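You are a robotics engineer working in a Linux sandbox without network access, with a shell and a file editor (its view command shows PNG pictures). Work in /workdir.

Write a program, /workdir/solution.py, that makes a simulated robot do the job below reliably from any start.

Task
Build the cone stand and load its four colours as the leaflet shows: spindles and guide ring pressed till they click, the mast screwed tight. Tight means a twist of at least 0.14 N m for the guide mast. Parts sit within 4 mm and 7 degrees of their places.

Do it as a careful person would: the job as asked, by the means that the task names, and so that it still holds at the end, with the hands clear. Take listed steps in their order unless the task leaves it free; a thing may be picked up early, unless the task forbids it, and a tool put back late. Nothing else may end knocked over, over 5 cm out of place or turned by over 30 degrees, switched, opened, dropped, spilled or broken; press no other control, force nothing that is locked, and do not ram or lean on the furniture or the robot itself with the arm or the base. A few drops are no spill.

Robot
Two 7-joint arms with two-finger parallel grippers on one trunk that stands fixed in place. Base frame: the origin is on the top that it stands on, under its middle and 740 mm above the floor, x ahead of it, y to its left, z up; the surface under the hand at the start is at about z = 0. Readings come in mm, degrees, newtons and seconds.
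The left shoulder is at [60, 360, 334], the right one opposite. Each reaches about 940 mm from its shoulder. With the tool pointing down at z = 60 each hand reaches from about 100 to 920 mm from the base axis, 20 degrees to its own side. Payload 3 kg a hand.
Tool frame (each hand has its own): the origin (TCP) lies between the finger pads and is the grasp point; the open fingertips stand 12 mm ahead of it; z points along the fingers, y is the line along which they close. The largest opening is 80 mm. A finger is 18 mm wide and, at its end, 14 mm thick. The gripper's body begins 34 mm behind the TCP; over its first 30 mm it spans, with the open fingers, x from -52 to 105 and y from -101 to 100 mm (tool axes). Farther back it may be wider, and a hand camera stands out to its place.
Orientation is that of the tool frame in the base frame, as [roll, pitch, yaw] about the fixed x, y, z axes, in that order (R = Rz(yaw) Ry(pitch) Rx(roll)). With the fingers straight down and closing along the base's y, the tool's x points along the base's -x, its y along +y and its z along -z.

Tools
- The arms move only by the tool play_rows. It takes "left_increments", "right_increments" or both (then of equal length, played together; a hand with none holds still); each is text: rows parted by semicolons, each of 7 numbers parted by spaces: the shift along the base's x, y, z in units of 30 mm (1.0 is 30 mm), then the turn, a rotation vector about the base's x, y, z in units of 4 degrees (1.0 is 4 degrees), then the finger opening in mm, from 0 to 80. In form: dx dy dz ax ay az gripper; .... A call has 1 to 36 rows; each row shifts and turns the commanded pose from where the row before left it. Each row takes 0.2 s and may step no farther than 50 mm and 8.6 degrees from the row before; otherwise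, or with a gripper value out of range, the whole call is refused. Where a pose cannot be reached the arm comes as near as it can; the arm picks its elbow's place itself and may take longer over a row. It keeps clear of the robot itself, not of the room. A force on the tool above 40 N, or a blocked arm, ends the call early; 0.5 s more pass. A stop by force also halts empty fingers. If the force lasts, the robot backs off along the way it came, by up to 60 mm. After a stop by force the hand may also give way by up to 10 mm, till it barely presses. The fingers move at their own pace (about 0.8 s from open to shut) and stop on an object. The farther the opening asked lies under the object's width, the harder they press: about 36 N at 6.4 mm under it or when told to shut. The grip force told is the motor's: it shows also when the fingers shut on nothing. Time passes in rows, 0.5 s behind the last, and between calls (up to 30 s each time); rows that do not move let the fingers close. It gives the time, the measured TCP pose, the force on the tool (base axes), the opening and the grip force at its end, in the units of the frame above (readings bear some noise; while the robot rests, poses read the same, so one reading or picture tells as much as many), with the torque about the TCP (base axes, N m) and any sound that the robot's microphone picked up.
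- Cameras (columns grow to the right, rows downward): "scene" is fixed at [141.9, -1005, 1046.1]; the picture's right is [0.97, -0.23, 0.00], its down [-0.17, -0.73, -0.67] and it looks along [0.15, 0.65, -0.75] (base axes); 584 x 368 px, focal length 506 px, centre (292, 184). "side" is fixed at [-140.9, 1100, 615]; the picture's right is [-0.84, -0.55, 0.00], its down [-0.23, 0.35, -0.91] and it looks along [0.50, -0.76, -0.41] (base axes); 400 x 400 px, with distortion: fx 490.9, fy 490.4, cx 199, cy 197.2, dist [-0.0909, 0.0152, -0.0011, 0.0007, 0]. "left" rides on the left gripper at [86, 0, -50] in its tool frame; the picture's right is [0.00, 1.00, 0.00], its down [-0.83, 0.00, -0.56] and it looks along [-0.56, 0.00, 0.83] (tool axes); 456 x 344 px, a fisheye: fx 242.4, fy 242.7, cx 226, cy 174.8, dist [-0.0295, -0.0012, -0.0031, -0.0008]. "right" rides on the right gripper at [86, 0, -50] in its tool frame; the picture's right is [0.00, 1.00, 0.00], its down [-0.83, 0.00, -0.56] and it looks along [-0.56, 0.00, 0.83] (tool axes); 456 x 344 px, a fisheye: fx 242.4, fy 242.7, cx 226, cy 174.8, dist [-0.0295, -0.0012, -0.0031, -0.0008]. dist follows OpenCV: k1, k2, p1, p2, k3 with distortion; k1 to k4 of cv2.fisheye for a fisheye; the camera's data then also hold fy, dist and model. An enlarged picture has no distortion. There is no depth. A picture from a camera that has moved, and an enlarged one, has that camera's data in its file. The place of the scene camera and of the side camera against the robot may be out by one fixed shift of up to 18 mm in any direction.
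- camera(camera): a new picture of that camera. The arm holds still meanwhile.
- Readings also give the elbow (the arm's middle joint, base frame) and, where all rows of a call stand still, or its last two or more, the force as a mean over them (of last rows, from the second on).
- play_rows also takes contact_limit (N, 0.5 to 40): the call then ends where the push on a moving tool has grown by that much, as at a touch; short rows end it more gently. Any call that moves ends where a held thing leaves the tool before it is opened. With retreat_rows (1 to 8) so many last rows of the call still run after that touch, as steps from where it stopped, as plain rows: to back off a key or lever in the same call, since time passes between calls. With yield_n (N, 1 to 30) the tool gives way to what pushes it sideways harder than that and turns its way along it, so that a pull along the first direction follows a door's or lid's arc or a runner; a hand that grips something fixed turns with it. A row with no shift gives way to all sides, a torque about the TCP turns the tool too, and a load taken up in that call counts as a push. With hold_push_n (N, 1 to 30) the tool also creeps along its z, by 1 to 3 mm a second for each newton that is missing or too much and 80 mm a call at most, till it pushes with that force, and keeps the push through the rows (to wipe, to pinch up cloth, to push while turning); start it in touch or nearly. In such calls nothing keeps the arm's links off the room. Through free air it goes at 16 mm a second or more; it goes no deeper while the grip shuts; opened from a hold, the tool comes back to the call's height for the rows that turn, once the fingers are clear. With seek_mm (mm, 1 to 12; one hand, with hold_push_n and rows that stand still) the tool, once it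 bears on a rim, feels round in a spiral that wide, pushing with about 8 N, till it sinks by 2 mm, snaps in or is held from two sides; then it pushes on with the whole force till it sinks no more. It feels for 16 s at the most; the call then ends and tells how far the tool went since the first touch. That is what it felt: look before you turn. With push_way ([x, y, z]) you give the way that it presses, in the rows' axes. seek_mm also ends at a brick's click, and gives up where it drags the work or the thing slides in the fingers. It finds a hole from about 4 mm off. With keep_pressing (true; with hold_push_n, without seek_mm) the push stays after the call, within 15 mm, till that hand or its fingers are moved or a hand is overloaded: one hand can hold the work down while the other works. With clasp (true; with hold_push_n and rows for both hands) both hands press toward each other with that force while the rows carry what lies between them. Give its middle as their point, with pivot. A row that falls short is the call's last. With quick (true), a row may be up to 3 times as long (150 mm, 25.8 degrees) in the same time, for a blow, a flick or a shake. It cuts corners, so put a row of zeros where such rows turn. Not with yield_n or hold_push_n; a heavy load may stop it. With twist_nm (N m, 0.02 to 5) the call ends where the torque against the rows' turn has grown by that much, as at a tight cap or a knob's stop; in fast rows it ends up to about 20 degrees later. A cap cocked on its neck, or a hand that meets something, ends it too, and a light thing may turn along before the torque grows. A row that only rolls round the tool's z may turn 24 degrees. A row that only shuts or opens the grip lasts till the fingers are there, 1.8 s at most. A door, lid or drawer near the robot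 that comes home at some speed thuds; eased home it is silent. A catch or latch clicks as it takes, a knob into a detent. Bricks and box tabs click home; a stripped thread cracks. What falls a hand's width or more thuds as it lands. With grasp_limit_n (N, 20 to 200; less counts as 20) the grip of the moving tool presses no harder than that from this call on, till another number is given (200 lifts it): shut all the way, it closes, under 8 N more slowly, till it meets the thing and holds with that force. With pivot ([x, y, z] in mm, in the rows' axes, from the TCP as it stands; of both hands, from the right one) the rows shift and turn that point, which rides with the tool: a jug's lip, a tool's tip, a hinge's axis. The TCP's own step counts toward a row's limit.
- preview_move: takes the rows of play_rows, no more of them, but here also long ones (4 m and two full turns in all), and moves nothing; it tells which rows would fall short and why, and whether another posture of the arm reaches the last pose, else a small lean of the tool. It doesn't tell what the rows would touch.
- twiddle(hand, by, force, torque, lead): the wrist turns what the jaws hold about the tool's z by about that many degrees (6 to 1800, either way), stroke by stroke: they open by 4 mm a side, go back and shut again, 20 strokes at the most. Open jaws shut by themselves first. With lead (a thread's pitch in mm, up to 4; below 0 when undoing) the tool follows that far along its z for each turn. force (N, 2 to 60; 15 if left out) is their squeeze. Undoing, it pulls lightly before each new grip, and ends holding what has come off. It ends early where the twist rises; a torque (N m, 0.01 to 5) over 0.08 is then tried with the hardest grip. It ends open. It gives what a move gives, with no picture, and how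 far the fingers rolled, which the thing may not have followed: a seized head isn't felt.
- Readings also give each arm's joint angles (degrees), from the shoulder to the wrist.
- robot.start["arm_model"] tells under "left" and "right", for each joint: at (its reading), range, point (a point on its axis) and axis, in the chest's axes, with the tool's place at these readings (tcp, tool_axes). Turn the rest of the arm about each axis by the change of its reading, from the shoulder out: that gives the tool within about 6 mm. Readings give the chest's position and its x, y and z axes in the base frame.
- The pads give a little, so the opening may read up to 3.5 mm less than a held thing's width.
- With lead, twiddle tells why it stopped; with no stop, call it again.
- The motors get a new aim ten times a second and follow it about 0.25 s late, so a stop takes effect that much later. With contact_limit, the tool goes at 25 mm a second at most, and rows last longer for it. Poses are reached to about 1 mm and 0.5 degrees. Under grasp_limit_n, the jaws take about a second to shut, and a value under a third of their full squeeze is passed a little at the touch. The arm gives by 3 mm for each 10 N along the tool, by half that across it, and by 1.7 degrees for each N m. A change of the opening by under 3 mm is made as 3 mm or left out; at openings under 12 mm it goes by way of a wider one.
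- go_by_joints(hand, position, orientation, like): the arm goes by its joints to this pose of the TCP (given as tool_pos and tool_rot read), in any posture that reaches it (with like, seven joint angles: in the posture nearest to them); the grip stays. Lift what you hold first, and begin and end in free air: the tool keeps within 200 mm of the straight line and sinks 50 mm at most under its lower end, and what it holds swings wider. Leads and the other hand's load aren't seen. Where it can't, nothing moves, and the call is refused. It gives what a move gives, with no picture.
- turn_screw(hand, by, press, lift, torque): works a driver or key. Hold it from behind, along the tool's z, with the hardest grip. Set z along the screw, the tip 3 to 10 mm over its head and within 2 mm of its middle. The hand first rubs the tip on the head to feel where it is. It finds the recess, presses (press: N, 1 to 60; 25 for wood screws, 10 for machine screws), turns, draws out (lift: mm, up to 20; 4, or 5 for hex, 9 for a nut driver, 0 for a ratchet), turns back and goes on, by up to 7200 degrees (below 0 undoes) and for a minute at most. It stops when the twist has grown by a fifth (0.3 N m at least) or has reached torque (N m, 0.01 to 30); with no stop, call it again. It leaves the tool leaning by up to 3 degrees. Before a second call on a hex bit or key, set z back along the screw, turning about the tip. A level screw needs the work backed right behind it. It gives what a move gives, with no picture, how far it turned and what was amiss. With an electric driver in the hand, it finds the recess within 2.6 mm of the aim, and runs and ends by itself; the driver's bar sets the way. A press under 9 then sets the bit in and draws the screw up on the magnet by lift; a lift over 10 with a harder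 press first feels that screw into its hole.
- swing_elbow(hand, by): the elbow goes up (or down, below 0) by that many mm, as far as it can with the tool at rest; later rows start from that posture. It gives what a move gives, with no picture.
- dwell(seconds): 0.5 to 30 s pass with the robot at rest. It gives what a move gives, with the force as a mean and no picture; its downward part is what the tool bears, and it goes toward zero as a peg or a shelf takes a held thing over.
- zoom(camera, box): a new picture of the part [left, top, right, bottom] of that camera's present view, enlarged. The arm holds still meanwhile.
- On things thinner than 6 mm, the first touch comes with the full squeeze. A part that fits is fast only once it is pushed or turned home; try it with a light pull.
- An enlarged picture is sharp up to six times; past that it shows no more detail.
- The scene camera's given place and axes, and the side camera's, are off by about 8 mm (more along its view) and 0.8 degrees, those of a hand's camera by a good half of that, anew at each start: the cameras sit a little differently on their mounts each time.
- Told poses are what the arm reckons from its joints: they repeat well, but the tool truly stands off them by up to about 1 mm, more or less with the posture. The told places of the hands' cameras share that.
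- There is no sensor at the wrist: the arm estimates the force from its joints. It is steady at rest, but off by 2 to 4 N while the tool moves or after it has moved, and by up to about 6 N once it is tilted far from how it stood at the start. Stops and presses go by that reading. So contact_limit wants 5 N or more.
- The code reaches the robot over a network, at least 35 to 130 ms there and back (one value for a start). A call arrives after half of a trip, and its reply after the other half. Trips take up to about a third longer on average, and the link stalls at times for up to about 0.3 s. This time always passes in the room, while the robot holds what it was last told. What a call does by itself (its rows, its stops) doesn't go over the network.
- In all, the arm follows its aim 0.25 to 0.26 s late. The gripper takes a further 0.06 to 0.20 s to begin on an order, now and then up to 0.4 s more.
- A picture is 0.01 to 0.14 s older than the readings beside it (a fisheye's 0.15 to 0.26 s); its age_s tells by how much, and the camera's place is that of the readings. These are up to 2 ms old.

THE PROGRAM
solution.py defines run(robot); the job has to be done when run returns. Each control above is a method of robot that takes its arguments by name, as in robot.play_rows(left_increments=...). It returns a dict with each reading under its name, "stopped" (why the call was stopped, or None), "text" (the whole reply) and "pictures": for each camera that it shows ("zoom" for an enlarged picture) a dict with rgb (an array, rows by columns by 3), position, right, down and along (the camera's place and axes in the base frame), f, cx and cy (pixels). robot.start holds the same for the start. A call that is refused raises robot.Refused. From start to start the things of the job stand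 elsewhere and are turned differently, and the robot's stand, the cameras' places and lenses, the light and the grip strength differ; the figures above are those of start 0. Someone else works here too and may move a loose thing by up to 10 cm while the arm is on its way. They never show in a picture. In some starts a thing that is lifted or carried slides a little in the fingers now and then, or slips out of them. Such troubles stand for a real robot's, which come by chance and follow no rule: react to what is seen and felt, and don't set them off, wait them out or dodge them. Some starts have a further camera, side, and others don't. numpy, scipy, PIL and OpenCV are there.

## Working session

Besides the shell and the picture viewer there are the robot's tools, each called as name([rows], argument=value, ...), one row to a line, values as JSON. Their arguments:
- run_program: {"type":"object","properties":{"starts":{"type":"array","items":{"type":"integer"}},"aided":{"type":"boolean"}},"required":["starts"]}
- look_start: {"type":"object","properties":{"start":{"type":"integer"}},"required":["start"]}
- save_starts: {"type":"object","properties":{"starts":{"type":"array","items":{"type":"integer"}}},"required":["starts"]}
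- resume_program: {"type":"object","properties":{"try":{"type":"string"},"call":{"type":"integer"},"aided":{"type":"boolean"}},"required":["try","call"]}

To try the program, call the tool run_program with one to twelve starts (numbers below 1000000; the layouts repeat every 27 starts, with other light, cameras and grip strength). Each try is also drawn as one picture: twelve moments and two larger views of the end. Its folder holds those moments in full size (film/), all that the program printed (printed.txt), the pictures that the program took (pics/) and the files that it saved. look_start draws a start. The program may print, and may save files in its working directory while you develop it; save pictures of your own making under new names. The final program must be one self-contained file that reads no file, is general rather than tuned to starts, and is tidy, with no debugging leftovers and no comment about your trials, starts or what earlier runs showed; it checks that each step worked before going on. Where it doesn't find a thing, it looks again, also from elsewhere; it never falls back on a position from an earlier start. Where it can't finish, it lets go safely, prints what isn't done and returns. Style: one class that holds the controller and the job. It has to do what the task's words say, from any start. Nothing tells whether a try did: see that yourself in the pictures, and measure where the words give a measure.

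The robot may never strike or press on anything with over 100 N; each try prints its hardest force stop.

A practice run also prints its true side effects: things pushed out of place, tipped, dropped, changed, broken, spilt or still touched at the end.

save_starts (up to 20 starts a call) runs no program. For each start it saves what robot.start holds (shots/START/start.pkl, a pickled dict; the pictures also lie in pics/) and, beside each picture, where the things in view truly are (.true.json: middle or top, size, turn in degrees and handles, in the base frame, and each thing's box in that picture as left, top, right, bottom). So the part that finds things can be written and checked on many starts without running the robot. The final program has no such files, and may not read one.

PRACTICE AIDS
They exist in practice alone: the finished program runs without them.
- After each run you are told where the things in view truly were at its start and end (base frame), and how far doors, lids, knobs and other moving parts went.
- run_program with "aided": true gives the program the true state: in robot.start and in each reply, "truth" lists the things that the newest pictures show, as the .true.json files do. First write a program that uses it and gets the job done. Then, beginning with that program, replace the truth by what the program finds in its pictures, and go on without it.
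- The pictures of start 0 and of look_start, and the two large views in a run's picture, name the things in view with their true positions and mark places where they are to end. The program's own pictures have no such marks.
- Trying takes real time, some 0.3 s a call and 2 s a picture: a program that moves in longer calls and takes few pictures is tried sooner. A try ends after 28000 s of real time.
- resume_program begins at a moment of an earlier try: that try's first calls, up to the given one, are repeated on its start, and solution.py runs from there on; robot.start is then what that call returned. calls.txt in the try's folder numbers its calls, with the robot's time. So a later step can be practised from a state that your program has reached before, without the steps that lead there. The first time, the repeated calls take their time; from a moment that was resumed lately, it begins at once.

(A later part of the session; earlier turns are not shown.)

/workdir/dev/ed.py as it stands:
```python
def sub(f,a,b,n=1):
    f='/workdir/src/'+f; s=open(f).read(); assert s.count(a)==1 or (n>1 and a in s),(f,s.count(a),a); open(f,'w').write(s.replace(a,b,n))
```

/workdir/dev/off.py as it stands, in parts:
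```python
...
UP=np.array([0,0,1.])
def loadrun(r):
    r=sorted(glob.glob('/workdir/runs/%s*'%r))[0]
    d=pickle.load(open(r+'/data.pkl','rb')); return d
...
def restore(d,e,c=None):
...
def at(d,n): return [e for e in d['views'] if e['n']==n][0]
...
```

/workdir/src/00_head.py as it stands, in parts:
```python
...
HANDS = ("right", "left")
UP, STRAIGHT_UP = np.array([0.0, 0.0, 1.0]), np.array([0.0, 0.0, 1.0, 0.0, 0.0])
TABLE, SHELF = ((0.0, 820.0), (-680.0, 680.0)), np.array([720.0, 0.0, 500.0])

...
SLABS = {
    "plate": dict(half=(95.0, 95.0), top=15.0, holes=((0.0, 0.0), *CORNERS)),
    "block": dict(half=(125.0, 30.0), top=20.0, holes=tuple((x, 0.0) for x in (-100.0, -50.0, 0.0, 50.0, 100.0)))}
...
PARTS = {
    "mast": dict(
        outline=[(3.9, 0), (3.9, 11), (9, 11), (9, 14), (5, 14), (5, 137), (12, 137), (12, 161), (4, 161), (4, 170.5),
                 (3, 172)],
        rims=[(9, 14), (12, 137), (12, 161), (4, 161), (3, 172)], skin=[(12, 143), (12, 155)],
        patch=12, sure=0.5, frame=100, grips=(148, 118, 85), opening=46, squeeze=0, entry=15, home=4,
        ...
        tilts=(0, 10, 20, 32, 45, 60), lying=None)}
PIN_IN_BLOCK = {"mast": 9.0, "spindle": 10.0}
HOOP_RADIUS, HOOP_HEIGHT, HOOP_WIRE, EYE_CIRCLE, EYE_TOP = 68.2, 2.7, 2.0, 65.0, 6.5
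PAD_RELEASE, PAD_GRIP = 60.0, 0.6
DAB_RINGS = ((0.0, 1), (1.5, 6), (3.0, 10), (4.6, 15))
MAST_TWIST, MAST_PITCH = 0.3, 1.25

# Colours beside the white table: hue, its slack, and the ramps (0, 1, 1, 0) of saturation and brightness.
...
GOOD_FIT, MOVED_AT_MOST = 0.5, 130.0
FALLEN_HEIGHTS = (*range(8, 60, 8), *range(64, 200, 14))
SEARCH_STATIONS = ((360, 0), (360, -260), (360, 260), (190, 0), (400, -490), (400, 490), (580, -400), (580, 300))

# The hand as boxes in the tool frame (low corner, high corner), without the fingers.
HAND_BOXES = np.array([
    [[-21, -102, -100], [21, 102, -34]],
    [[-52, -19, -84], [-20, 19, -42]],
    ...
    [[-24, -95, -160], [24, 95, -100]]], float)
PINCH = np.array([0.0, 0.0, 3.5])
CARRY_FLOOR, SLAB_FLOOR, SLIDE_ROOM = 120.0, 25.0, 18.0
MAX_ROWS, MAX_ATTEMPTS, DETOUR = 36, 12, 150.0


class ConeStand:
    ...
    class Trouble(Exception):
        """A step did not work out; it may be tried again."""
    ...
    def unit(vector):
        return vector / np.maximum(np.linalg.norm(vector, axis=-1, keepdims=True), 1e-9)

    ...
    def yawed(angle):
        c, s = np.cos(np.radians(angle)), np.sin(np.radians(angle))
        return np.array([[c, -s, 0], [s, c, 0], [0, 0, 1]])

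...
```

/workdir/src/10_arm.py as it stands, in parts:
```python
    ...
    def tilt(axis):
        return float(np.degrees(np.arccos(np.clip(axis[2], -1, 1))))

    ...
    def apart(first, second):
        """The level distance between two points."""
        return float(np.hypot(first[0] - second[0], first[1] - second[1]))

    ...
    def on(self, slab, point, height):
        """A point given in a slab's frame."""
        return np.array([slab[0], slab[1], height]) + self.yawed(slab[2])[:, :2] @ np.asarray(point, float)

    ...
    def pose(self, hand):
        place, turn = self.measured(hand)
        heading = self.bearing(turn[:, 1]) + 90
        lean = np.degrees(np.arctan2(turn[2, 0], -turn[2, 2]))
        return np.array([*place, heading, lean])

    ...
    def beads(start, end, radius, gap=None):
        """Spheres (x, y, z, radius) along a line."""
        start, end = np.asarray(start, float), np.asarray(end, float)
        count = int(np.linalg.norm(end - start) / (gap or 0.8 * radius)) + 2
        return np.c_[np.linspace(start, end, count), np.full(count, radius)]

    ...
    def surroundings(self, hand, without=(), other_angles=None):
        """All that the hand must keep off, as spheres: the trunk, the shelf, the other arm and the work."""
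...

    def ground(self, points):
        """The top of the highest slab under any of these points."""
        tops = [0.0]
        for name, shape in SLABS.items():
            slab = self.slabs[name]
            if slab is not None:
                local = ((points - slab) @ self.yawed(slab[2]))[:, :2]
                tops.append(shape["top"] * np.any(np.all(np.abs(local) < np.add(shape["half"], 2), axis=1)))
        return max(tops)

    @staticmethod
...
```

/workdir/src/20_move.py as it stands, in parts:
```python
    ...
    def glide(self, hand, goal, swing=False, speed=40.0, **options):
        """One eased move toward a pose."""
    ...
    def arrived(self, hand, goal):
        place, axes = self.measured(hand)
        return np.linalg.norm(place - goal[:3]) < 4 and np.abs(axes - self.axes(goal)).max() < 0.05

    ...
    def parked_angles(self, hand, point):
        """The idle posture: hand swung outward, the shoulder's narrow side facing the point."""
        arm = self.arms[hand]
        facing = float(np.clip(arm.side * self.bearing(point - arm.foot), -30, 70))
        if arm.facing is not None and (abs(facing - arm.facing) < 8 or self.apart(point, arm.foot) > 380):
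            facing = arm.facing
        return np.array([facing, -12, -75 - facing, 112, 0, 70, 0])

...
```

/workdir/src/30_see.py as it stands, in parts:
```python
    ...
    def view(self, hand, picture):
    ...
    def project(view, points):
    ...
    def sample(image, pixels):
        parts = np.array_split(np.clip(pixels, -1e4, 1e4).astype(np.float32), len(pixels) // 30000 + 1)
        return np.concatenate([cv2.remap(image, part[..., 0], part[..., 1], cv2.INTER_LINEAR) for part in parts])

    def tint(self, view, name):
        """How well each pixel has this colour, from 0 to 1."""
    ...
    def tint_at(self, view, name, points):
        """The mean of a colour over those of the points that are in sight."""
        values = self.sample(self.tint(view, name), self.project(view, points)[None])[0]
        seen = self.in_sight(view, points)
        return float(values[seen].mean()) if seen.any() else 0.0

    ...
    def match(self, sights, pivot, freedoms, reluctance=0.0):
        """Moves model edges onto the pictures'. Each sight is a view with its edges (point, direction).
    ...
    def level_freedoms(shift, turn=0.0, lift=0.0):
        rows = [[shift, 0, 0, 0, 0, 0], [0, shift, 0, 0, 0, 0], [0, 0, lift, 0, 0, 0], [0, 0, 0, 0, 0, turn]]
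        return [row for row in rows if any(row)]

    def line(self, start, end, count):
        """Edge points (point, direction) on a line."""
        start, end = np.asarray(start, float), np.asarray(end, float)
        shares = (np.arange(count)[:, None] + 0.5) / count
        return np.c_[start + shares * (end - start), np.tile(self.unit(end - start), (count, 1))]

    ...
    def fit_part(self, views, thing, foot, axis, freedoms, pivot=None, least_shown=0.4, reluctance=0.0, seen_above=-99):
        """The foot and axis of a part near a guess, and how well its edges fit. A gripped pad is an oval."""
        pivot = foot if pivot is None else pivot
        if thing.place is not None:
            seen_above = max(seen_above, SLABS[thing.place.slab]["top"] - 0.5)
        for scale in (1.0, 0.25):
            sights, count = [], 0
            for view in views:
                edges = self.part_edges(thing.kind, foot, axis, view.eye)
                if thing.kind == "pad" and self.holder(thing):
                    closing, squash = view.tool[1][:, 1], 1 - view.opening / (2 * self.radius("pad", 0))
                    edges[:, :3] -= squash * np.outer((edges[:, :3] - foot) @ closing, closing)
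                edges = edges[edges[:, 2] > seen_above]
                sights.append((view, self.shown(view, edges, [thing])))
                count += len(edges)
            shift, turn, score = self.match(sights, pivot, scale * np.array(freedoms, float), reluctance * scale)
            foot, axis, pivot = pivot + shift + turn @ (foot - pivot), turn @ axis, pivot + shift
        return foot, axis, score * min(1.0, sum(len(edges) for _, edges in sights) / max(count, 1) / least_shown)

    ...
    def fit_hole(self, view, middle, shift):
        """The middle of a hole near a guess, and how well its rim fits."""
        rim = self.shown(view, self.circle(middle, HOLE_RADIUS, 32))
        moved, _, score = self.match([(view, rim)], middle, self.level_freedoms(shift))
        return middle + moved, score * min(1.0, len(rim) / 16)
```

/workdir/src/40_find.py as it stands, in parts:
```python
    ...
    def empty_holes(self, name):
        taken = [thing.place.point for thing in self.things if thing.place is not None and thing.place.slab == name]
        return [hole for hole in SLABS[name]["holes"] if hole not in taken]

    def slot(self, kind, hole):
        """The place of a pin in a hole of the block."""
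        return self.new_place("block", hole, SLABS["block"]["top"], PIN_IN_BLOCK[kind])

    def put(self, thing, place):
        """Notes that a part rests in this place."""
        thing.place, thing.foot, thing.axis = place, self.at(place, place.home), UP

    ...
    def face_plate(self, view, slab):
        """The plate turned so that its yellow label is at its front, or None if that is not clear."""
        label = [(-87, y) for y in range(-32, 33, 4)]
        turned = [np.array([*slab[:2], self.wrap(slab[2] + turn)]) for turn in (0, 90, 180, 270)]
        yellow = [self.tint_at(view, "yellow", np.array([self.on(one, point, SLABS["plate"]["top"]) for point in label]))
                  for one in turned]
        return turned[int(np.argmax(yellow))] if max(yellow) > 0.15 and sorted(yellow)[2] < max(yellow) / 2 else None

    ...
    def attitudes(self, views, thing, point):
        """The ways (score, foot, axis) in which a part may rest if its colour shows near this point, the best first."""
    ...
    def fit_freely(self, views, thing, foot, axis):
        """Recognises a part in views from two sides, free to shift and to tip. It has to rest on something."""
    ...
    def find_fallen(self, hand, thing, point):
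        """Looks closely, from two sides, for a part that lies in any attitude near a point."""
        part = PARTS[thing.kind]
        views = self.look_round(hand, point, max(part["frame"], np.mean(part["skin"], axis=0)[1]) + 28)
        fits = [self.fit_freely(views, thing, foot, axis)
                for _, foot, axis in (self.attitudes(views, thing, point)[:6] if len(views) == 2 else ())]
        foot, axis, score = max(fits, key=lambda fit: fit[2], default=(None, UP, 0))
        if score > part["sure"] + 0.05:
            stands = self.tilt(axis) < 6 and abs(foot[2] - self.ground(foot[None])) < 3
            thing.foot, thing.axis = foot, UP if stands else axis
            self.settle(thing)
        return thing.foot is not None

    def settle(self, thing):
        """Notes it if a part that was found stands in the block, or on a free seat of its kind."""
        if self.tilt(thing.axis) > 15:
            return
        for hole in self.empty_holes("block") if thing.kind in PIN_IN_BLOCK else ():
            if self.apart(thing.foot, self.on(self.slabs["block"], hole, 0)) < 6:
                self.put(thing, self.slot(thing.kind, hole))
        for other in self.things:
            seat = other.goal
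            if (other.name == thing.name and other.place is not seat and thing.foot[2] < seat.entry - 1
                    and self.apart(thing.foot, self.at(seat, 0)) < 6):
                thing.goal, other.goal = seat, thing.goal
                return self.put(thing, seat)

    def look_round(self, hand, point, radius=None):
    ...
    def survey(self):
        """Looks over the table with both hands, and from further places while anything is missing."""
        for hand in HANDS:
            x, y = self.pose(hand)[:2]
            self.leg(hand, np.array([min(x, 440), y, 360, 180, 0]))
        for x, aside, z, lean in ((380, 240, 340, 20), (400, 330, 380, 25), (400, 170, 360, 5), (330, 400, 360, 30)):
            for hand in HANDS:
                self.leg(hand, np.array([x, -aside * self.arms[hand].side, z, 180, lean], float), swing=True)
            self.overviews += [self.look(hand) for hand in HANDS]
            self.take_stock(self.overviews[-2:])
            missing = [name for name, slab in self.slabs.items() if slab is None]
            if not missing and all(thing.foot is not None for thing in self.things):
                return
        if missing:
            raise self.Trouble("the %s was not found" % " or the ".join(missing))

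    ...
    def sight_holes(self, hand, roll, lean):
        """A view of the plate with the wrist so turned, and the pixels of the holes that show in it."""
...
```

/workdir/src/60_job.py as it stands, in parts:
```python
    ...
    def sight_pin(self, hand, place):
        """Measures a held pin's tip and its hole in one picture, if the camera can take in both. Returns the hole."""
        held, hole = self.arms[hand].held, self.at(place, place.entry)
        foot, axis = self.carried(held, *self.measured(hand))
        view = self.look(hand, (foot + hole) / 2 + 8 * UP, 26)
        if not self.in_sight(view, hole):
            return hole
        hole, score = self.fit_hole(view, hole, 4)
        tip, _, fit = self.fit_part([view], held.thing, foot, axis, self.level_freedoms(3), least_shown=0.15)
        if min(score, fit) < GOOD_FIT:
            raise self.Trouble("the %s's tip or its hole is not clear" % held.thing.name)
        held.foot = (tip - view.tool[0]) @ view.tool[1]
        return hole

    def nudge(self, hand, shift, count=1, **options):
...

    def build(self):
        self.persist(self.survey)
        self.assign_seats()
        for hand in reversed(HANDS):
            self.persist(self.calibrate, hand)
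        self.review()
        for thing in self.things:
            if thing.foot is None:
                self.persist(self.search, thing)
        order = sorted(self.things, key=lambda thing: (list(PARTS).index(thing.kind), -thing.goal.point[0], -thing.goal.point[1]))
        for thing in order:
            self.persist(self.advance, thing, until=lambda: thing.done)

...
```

View /tmp/a.png

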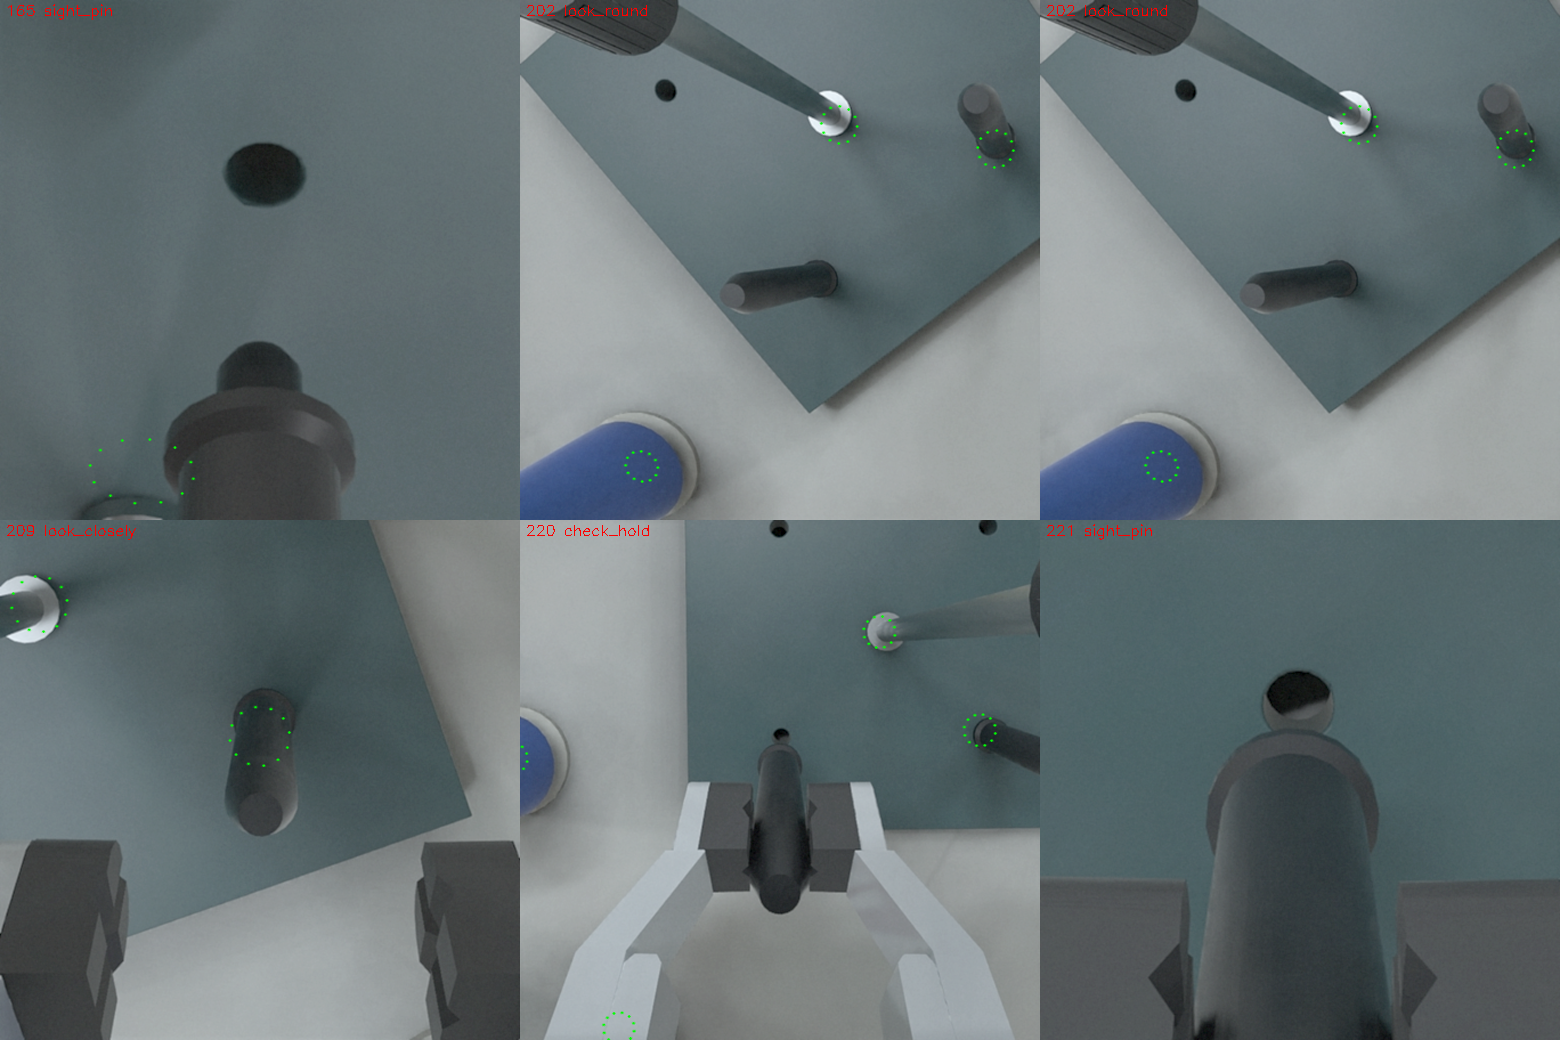

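```bash
cd /workdir && cat > /tmp/e1.py <<'EOF'
import sys; sys.path.insert(0,'dev')
from ed import sub
sub('40_find.py', '''        fits = [self.fit_freely(views, thing, foot, axis)
                for _, foot, axis in (self.attitudes(views, thing, point)[:6] if len(views) == 2 else ())]
        foot, axis, score = max(fits, key=lambda fit: fit[2], default=(None, UP, 0))
        if score > part["sure"] + 0.05:
''', '''        if len(views) < 2:
            return False
        guesses = [(foot, axis) for _, foot, axis in self.attitudes(views, thing, point)[:6]]
        guesses += [(self.at(place, place.home + 2), UP) for place in self.free_places(thing)
                    if self.apart(point, self.at(place, 0)) < 30]
        foot, axis, score = max((self.fit_freely(views, thing, *guess) for guess in guesses), key=lambda fit: fit[2],
                                default=(None, UP, 0))
        if score > part["sure"] + 0.05:
''')
sub('40_find.py', '''    def settle(self, thing):
        """Notes it if a part that was found stands in the block, or on a free seat of its kind."""
        if self.tilt(thing.axis) > 15:
            return
        for hole in self.empty_holes("block") if thing.kind in PIN_IN_BLOCK else ():
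            if self.apart(thing.foot, self.on(self.slabs["block"], hole, 0)) < 6:
                self.put(thing, self.slot(thing.kind, hole))
        for other in self.things:
            seat = other.goal
            if (other.name == thing.name and other.place is not seat and thing.foot[2] < seat.entry - 1
                    and self.apart(thing.foot, self.at(seat, 0)) < 6):
                thing.goal, other.goal = seat, thing.goal
                return self.put(thing, seat)
''', '''    def free_places(self, thing):
        """The free seats of parts like this one and, for a pin, the empty holes of the block."""
        seats = [other.goal for other in self.things if other.name == thing.name and other.place is not other.goal]
        return seats + [self.slot(thing.kind, hole) for hole in self.empty_holes("block") if thing.kind in PIN_IN_BLOCK]

    def settle(self, thing):
        """Notes it if a part that was found stands in such a free place; like parts may trade their seats."""
        for place in self.free_places(thing):
            if (self.tilt(thing.axis) < 15 and thing.foot[2] < place.entry - 1
                    and self.apart(thing.foot, self.at(place, 0)) < 6):
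                for other in self.things:
                    if other.goal is place:
                        other.goal, thing.goal = thing.goal, place
                self.put(thing, place)
''')
sub('60_job.py', '''        hole, score = self.fit_hole(view, hole, 4)
        tip, _, fit = self.fit_part([view], held.thing, foot, axis, self.level_freedoms(3), least_shown=0.15)
        if min(score, fit) < GOOD_FIT:
            raise self.Trouble("the %s's tip or its hole is not clear" % held.thing.name)
        held.foot = (tip - view.tool[0]) @ view.tool[1]
        return hole
''', '''        tip, _, score = self.fit_part([view], held.thing, foot, axis, self.level_freedoms(3), least_shown=0.15)
        if score < GOOD_FIT:
            raise self.Trouble("the %s's tip is not clear" % held.thing.name)
        held.foot = (tip - view.tool[0]) @ view.tool[1]
        seen, score = self.fit_hole(view, hole, 4)
        return seen if score > GOOD_FIT else hole
''')
EOF
python /tmp/e1.py && sed -n 1,60p dev/off.py
```

```text
import sys,pickle,glob,numpy as np,cv2,time
from types import SimpleNamespace
from scipy.spatial.transform import Rotation
def build():
    src=''.join(open(f).read() for f in sorted(glob.glob('/workdir/src/*.py')))
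    G={'__name__':'sol'}; exec(compile(src,'sol','exec'),G); return G
G=build()
def make(start):
    class Refused(Exception): pass
    return G['ConeStand'](SimpleNamespace(start=start,Refused=Refused))
def mkview(c,hand,pic,tool,width=80):
    c.state[hand+'_tool_pos']=tool[0]; c.state[hand+'_tool_rot']=Rotation.from_matrix(tool[1]).as_euler('xyz',degrees=True); c.state[hand+'_width']=width
    return c.view(hand,pic)
def draw(c,v,edges,k=1.0,im=None,col=(0,255,0)):
    if im is None:
        im=cv2.resize(np.ascontiguousarray(v.lens['rgb'][:,:,::-1]),None,fx=k,fy=k,interpolation=cv2.INTER_CUBIC); im=(255*(im/255.)**0.65).astype(np.uint8)
    for u in c.project(v,edges[:,:3]):
        if np.abs(u).max()<2000: cv2.circle(im,tuple(((u+.5)*k*16-8).astype(int)),12,col,-1,cv2.LINE_AA,4)
    return im
def grid(ims,cols,out):
    H=max(i.shape[0] for i in ims); W=max(i.shape[1] for i in ims)
    ims=[cv2.copyMakeBorder(i,0,H-i.shape[0],0,W-i.shape[1],0) for i in ims]
    while len(ims)%cols: ims.append(ims[0]*0)
    cv2.imwrite(out,np.vstack([np.hstack(ims[r:r+cols]) for r in range(0,len(ims),cols)]))
UP=np.array([0,0,1.])
def loadrun(r):
    r=sorted(glob.glob('/workdir/runs/%s*'%r))[0]
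    d=pickle.load(open(r+'/data.pkl','rb')); return d
def upgrade(c,s):
    """old snapshots -> new API"""
    slabs={'table':np.zeros(3),'plate':s['plate'],'block':s['block'],'sheet':s['sheet']}; c.slabs=slabs
    for i,t in enumerate(s['things']):
        P=G['PARTS'][t.kind]; t.tried=[]; t.lost_at=None
        t.goal=c.new_place('plate',tuple(map(float,t.seat)) if t.seat is not None else (G['CORNERS'][(i-1)%4] if t.kind not in('mast','ring') else (0.,0.)),P['entry'],P['home'])
        t.place=t.goal if t.seat is not None else (c.slot(t.kind,(float(t.slot),0.)) if t.slot is not None else None)
    s['slabs']=slabs
def restore(d,e,c=None):
    import copy
    c=c or make(d['start']); s=copy.deepcopy(e['snap']); h=e['hand']
    if 'slabs' not in s: upgrade(c,s)
    c.things,c.slabs=s['things'],s['slabs']
    for a in c.arms.values(): a.held=None
    for k,j in e.get('joints',{}).items(): c.state[k+'_joint angles']=j; c.arms[k].facing=e['facing'][k]
    c.arms[h].held=s['held']; c.arms[h].camera_error=s['err']; c.arms[h].white=s['white']; c.arms[h].exposure=s.get('exposure',1.0)
    return c,mkview(c,h,e['pic'],e['tool'],e['width'])
def at(d,n): return [e for e in d['views'] if e['n']==n][0]
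np.set_printoptions(precision=2,suppress=True,linewidth=160)
```

```bash
cd /workdir && cat > /tmp/e2.py <<'EOF'
import sys; sys.path.insert(0,'dev')
from ed import sub
sub('10_arm.py', '''    def ground(self, points):
        """The top of the highest slab under any of these points."""
        tops = [0.0]
        for name, shape in SLABS.items():
            slab = self.slabs[name]
            if slab is not None:
                local = ((points - slab) @ self.yawed(slab[2]))[:, :2]
                tops.append(shape["top"] * np.any(np.all(np.abs(local) < np.add(shape["half"], 2), axis=1)))
        return max(tops)
''', '''    def slab_tops(self, points):
        """The top of the slab under each point, or 0."""
        tops = np.zeros(len(points))
        for name, shape in SLABS.items():
            slab = self.slabs[name]
            if slab is not None:
                local = ((points - slab) @ self.yawed(slab[2]))[:, :2]
                tops[np.all(np.abs(local) < np.add(shape["half"], 2), axis=1)] = shape["top"]
        return tops

    def ground(self, points):
        """The top of the highest slab under any of these points."""
        return self.slab_tops(points).max()
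''')
sub('30_see.py', '''        if thing.place is not None:
            seen_above = max(seen_above, SLABS[thing.place.slab]["top"] - 0.5)
''', '')
sub('30_see.py', '''                edges = edges[edges[:, 2] > seen_above]
''', '''                tops = self.slab_tops(edges[:, :3])
                edges = edges[edges[:, 2] > np.where(tops, np.maximum(tops - 0.5, seen_above), seen_above)]
''')
EOF
python /tmp/e2.py
cat > dev/t30.py <<'EOF'
import sys; sys.path.insert(0,'/workdir/dev')
from off import *
for run,n in (('029_start61',202),('029_start58',289)):
    d=loadrun(run); es=[e for e in d['views'] if e['n']<=n][-2:]
    c,v0=restore(d,es[0]); c,v1=restore(d,es[1],c)
    t=[t for t in c.things if t.foot is None][0]
    print(run,[e['n'] for e in es],t.name,t.lost_at)
    for pl in c.free_places(t):
        if c.apart(t.lost_at,c.at(pl,0))<30:
            print(c.at(pl,pl.home), c.fit_freely([v0,v1],t,c.at(pl,pl.home+2),UP))
    pt=c.at(t.goal,50)
    for _,f,a in c.attitudes([v0,v1],t,pt)[:4]: print('  ',c.fit_freely([v0,v1],t,f,a))
EOF
python dev/t30.py
```

```text
029_start61 [197, 202] spindle [327.1 -68.1 198.2]
[324.72 -67.01   5.  ] (array([325.24, -64.75,   5.27]), array([-0.,  0.,  1.]), np.float64(0.7185655963721663))
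   (array([325.06, -64.86,   5.06]), array([-0.,  0.,  1.]), np.float64(0.7221828311886381))
   (array([338.08, -58.61,  -6.91]), array([-0.17, -0.05,  0.98]), np.float64(0.0))
   (array([343.86, -59.13,  11.99]), array([-0.29, -0.07,  0.95]), np.float64(0.46628267026260084))
   (array([310.26, -78.58,  29.4 ]), array([0.46, 0.44, 0.77]), np.float64(0.4289241363994735))
029_start58 [284, 289] spindle [302.9 -24.7 125.8]
[303.34 -23.34   5.  ] (array([304.72, -24.1 ,   6.27]), array([-0.,  0.,  1.]), np.float64(0.7266337926049099))
   (array([304.69, -24.11,   6.63]), array([-0.,  0.,  1.]), np.float64(0.7260962104705802))
   (array([328.46, -34.19,  30.08]), array([-0.58,  0.26,  0.77]), np.float64(0.40985726230561215))
   (array([298.45, -16.86,   9.69]), array([ 0.13, -0.14,  0.98]), np.float64(0.4814936110730065))
   (array([306.56, -24.82,  13.32]), array([-0.06,  0.03,  1.  ]), np.float64(0.5830141389508583))
```

```bash
cd /workdir && cat src/*.py > /tmp/all.py && awk 'length>120{print FILENAME":"FNR": "length": "$0}' src/*.py; python - <<'EOF'
import re,ast
s=open('/tmp/all.py').read(); t=ast.parse(s)
names=[n.name for n in ast.walk(t) if isinstance(n,ast.FunctionDef)]
for n in names:
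    if len(re.findall(r'\b'+n+r'\b',s))<2: print('unused def',n)
for n in set(re.findall(r'\b[A-Z][A-Z_]{2,}\b',s)):
    if len(re.findall(r'\b'+n+r'\b',s))<2: print('unused const',n)
import collections
print([k for k,v in collections.Counter(names).items() if v>1])
EOF
python -m pyflakes /tmp/all.py 2>&1 | head; python -m pycodestyle --max-line-length=120 /tmp/all.py 2>&1 | head -5; for f in src/*.py; do echo $f; head -2 $f | cat -A | cut -c1-60; tail -2 $f | cat -A | cut -c1-60; done
```

```text
src/10_arm.py:158: 123:         return np.vstack([self.beads(foot + 20 * UP, foot + 115 * UP, base, 40), self.beads(foot + 140 * UP, shoulder, 72),
src/20_move.py:16: 122:         return np.c_[arm.foot[0] + reach * np.cos(np.radians(bearing)), arm.foot[1] + reach * np.sin(np.radians(bearing)),
src/20_move.py:95: 122:             result[:2] += max(0, 290 - np.linalg.norm(from_other)) * self.unit(self.unit(from_other) - self.unit(outward))
src/20_move.py:113: 121:             lowest = hang + (SLAB_FLOOR if self.ground(start[None, :3]) and self.ground(goal[None, :3]) else CARRY_FLOOR)
src/20_move.py:201: 123:         if not self.glide(hand, home, swing=True)["stopped"] and not self.arrived(hand, home) and self.pose(hand)[2] > 240:
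src/30_see.py:145: 121:                 grey = self.sample(self.tint(view, "felt"), self.project(view, points[:, None] + 0.65 * rims[:22:4, :3]))
src/30_see.py:272: 121:                     edges.append(self.line(r0 * out + z0 * UP, r1 * out + z1 * UP, int(np.clip((z1 - z0) / 2.5, 2, 20))))
src/40_find.py:31: 123:         shift, turn, score = self.match([(view, np.vstack(groups))], self.on(slab, (0, 0), 0), self.level_freedoms(7, 2.5))
src/40_find.py:39: 121:         yellow = [self.tint_at(view, "yellow", np.array([self.on(one, point, SLABS["plate"]["top"]) for point in label]))
src/40_find.py:54: 121:                 if slab is not None and score > best[0] and (before is None or self.apart(slab, before) < MOVED_AT_MOST):
src/40_find.py:70: 123:         for pin, hole in zip([mast, *spindles], sorted(SLABS["block"]["holes"], key=lambda hole: self.apart(hole, first))):
src/40_find.py:131: 123:             spots = self.spots(views, thing.tint, heights, patch, (0,) if np.isscalar(patch) else range(0, 180, 15), count)
src/40_find.py:371: 126:         sighted = [self.sight_holes(hand, roll, lean) for roll, lean in ((0, 25), (70, 0), (-20, -18), (-100, 25), (-170, 0))]
src/50_plan.py:175: 125:         scenes = {hand: self.surroundings(hand, [thing], self.parked_angles(self.other(hand), thing.foot)) for hand in HANDS}
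src/60_job.py:304: 130:         order = sorted(self.things, key=lambda thing: (list(PARTS).index(thing.kind), -thing.goal.point[0], -thing.goal.point[1]))
unused def __init__
unused const INTER_LINEAR
['run']
python3.13: No module named pyflakes
python3.13: No module named pycodestyle
src/00_head.py
"""Builds the cone stand of the leaflet: mast, spindles, fel
$
        return pose + by * STRAIGHT_UP$
$
src/10_arm.py
    def frame_along(self, axis):$
        first = self.unit(np.cross([0, 1, 0] if abs(axis[1])
        return least, angles$
$
src/20_move.py
    # ------------------------------------------------------
$
            arm.facing = None$
$
src/30_see.py
$
    # ------------------------------------------------------
        return middle + moved, score * min(1.0, len(rim) / 1
$
src/40_find.py
$
    # ------------------------------------------------------
        self.find_slab([self.look(hand)], "plate")$
        raise self.Trouble("the %s camera could not be calib
src/50_plan.py
$
    # ------------------------------------------------------
                return place, heading, over$
        raise self.Trouble("there is nowhere to put the %s" 
src/60_job.py
$
    # ------------------------------------------------------
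def run(robot):$
    ConeStand(robot).run()$
```

```bash
cd /workdir && cat > /tmp/e3.py <<'EOF'
import sys,re; sys.path.insert(0,'dev')
from ed import sub
sub('10_arm.py', '''        return np.vstack([self.beads(foot + 20 * UP, foot + 115 * UP, base, 40), self.beads(foot + 140 * UP, shoulder, 72),
''', '''        return np.vstack([self.beads(foot + 20 * UP, foot + 115 * UP, base, 40),
                          self.beads(foot + 140 * UP, shoulder, 72),
''')
sub('20_move.py', '''        return np.c_[arm.foot[0] + reach * np.cos(np.radians(bearing)), arm.foot[1] + reach * np.sin(np.radians(bearing)),
                     height, bearing + 180 - arm.side * roll, lean]
''', '''        outward = np.c_[np.cos(np.radians(bearing)), np.sin(np.radians(bearing))]
        return np.c_[arm.foot[:2] + reach[:, None] * outward, height, bearing + 180 - arm.side * roll, lean]
''')
sub('20_move.py', '''            result[:2] += max(0, 290 - np.linalg.norm(from_other)) * self.unit(self.unit(from_other) - self.unit(outward))
''', '''            away = self.unit(self.unit(from_other) - self.unit(outward))
            result[:2] += max(0, 290 - np.linalg.norm(from_other)) * away
''')
sub('20_move.py', '''            lowest = hang + (SLAB_FLOOR if self.ground(start[None, :3]) and self.ground(goal[None, :3]) else CARRY_FLOOR)
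''', '''            lowest = hang + (SLAB_FLOOR if self.slab_tops(np.array([start[:3], goal[:3]])).all() else CARRY_FLOOR)
''')
sub('20_move.py', '''        if not self.glide(hand, home, swing=True)["stopped"] and not self.arrived(hand, home) and self.pose(hand)[2] > 240:
''', '''        stopped = self.glide(hand, home, swing=True)["stopped"]
        if not stopped and not self.arrived(hand, home) and self.pose(hand)[2] > 240:
''')
sub('30_see.py', '''                grey = self.sample(self.tint(view, "felt"), self.project(view, points[:, None] + 0.65 * rims[:22:4, :3]))
                points = points[grey.mean(1) > 0.35]
''', '''                face = self.project(view, points[:, None] + 0.65 * rims[:22:4, :3])
                points = points[self.sample(self.tint(view, "felt"), face).mean(1) > 0.35]
''')
sub('30_see.py', '''                    edges.append(self.line(r0 * out + z0 * UP, r1 * out + z1 * UP, int(np.clip((z1 - z0) / 2.5, 2, 20))))
''', '''                    count = int(np.clip((z1 - z0) / 2.5, 2, 20))
                    edges.append(self.line(r0 * out + z0 * UP, r1 * out + z1 * UP, count))
''')
sub('40_find.py', '''        shift, turn, score = self.match([(view, np.vstack(groups))], self.on(slab, (0, 0), 0), self.level_freedoms(7, 2.5))
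''', '''        shift, turn, score = self.match([(view, np.vstack(groups))], self.on(slab, (0, 0), 0),
                                        self.level_freedoms(7, 2.5))
''')
sub('40_find.py', '''        label = [(-87, y) for y in range(-32, 33, 4)]
''', '''        label, top = [(-87, y) for y in range(-32, 33, 4)], SLABS["plate"]["top"]
''')
sub('40_find.py', '''        yellow = [self.tint_at(view, "yellow", np.array([self.on(one, point, SLABS["plate"]["top"]) for point in label]))
                  for one in turned]
''', '''        yellow = [self.tint_at(view, "yellow", np.array([self.on(one, point, top) for point in label]))
                  for one in turned]
''')
sub('40_find.py', '''                if slab is not None and score > best[0] and (before is None or self.apart(slab, before) < MOVED_AT_MOST):
''', '''                plausible = slab is not None and (before is None or self.apart(slab, before) < MOVED_AT_MOST)
                if plausible and score > best[0]:
''')
sub('40_find.py', '''        for pin, hole in zip([mast, *spindles], sorted(SLABS["block"]["holes"], key=lambda hole: self.apart(hole, first))):
''', '''        holes = sorted(SLABS["block"]["holes"], key=lambda hole: self.apart(hole, first))
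        for pin, hole in zip([mast, *spindles], holes):
''')
sub('40_find.py', '''            spots = self.spots(views, thing.tint, heights, patch, (0,) if np.isscalar(patch) else range(0, 180, 15), count)
''', '''            yaws = (0,) if np.isscalar(patch) else range(0, 180, 15)
            spots = self.spots(views, thing.tint, heights, patch, yaws, count)
''')
sub('40_find.py', '''        sighted = [self.sight_holes(hand, roll, lean) for roll, lean in ((0, 25), (70, 0), (-20, -18), (-100, 25), (-170, 0))]
''', '''        sighted = [self.sight_holes(hand, roll, lean) for roll, lean in CALIBRATION_TURNS]
''')
sub('40_find.py', '''        for x, aside, z, lean in ((380, 240, 340, 20), (400, 330, 380, 25), (400, 170, 360, 5), (330, 400, 360, 30)):
''', '''        for x, aside, z, lean in SURVEY_STATIONS:
''')
sub('00_head.py', '''FALLEN_HEIGHTS = (*range(8, 60, 8), *range(64, 200, 14))
SEARCH_STATIONS''', '''FALLEN_HEIGHTS = (*range(8, 60, 8), *range(64, 200, 14))

# Where the hands look from: the survey (x, aside, z, lean), the calibration (wrist roll, lean), a search (x, y).
SURVEY_STATIONS = ((380, 240, 340, 20), (400, 330, 380, 25), (400, 170, 360, 5), (330, 400, 360, 30))
CALIBRATION_TURNS = ((0, 25), (70, 0), (-20, -18), (-100, 25), (-170, 0))
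SEARCH_STATIONS''')
sub('50_plan.py', '''        scenes = {hand: self.surroundings(hand, [thing], self.parked_angles(self.other(hand), thing.foot)) for hand in HANDS}
''', '''        scenes = {hand: self.surroundings(hand, [thing], self.parked_angles(self.other(hand), thing.foot))
                  for hand in HANDS}
''')
sub('60_job.py', '''        order = sorted(self.things, key=lambda thing: (list(PARTS).index(thing.kind), -thing.goal.point[0], -thing.goal.point[1]))
        for thing in order:
''', '''        kinds = list(PARTS)
        for thing in sorted(self.things, key=lambda thing: (kinds.index(thing.kind), *np.negative(thing.goal.point))):
''')
sub('60_job.py', '''    def build(self):
''', '''    def build(self):
        """Finds everything, then fits the mast, the spindles, the pads, the cones and the ring, in that order."""
''')
sub('00_head.py', '''TABLE, SHELF =''', '''
# The part of the table that is searched (x and y ranges), and a point on the shelf's edge over it.
TABLE, SHELF =''')
sub('00_head.py', '''PIN_IN_BLOCK = {"mast": 9.0, "spindle": 10.0}
HOOP_RADIUS, HOOP_HEIGHT, HOOP_WIRE, EYE_CIRCLE, EYE_TOP = 68.2, 2.7, 2.0, 65.0, 6.5
PAD_RELEASE, PAD_GRIP = 60.0, 0.6
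DAB_RINGS = ((0.0, 1), (1.5, 6), (3.0, 10), (4.6, 15))
MAST_TWIST, MAST_PITCH = 0.3, 1.25
''', '''PIN_IN_BLOCK = {"mast": 9.0, "spindle": 10.0}  # the height of a pin's foot while it stands in the block
HOOP_RADIUS, HOOP_HEIGHT, HOOP_WIRE, EYE_CIRCLE, EYE_TOP = 68.2, 2.7, 2.0, 65.0, 6.5  # the guide ring's wire parts
PAD_RELEASE, PAD_GRIP = 60.0, 0.6  # the hand's height as it frees a pad on its spindle; the least force (N) on felt
DAB_RINGS = ((0.0, 1), (1.5, 6), (3.0, 10), (4.6, 15))  # radius and number of the touches that feel for a hole
MAST_TWIST, MAST_PITCH = 0.3, 1.25  # N m, and mm a turn
''')
sub('00_head.py', '''PINCH = np.array([0.0, 0.0, 3.5])
CARRY_FLOOR, SLAB_FLOOR, SLIDE_ROOM = 120.0, 25.0, 18.0
MAX_ROWS, MAX_ATTEMPTS, DETOUR = 36, 12, 150.0
''', '''PINCH = np.array([0.0, 0.0, 3.5])  # the middle of the finger pads
CARRY_FLOOR, SLAB_FLOOR = 120.0, 25.0  # how low a load may hang over the table, and from slab to slab
SLIDE_ROOM = 18.0  # how far a load may slide in the fingers without touching anything
DETOUR = 150.0  # the cost of a way that needs a second grip
MAX_ROWS, MAX_ATTEMPTS = 36, 12
''')
import glob
for f in sorted(glob.glob('src/*.py')):
    s=open(f).read().strip('\n')+'\n'
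    if not f.endswith('60_job.py'): s+='\n'
    open(f,'w').write(s)
EOF
python /tmp/e3.py; cat src/*.py > /tmp/all.py; awk 'length>120{print FILENAME":"FNR": "length": "$0}' src/*.py; python - <<'EOF'
import re
s=open('/tmp/all.py').read()
print([s[m.start()-40:m.end()+30] for m in re.finditer(r'\n\n\n',s)])
print(re.findall(r'[ \t]+\n',s))
compile(s,'x','exec')
EOF
cat dev/mk.sh; (cat src/*.py dev/hooks.py dev/drop.py > solution.py); python dev/t30.py | head -3
```

```text
['ond grip\nMAX_ROWS, MAX_ATTEMPTS = 36, 12\n\n\nclass ConeStand:\n    """The co', 'e "The cone stand is built and loaded.")\n\n\ndef run(robot):\n    ConeStand(']
[]
cd /workdir; cat src/*.py dev/hooks.py > solution.py; python -m py_compile solution.py && echo built
029_start61 [197, 202] spindle [327.1 -68.1 198.2]
[324.72 -67.01   5.  ] (array([325.24, -64.75,   5.27]), array([-0.,  0.,  1.]), np.float64(0.7185655963721663))
   (array([325.06, -64.86,   5.06]), array([-0.,  0.,  1.]), np.float64(0.7221828311886381))
```

```bash
cd /workdir && sh dev/mk.sh
```

```text
built
```

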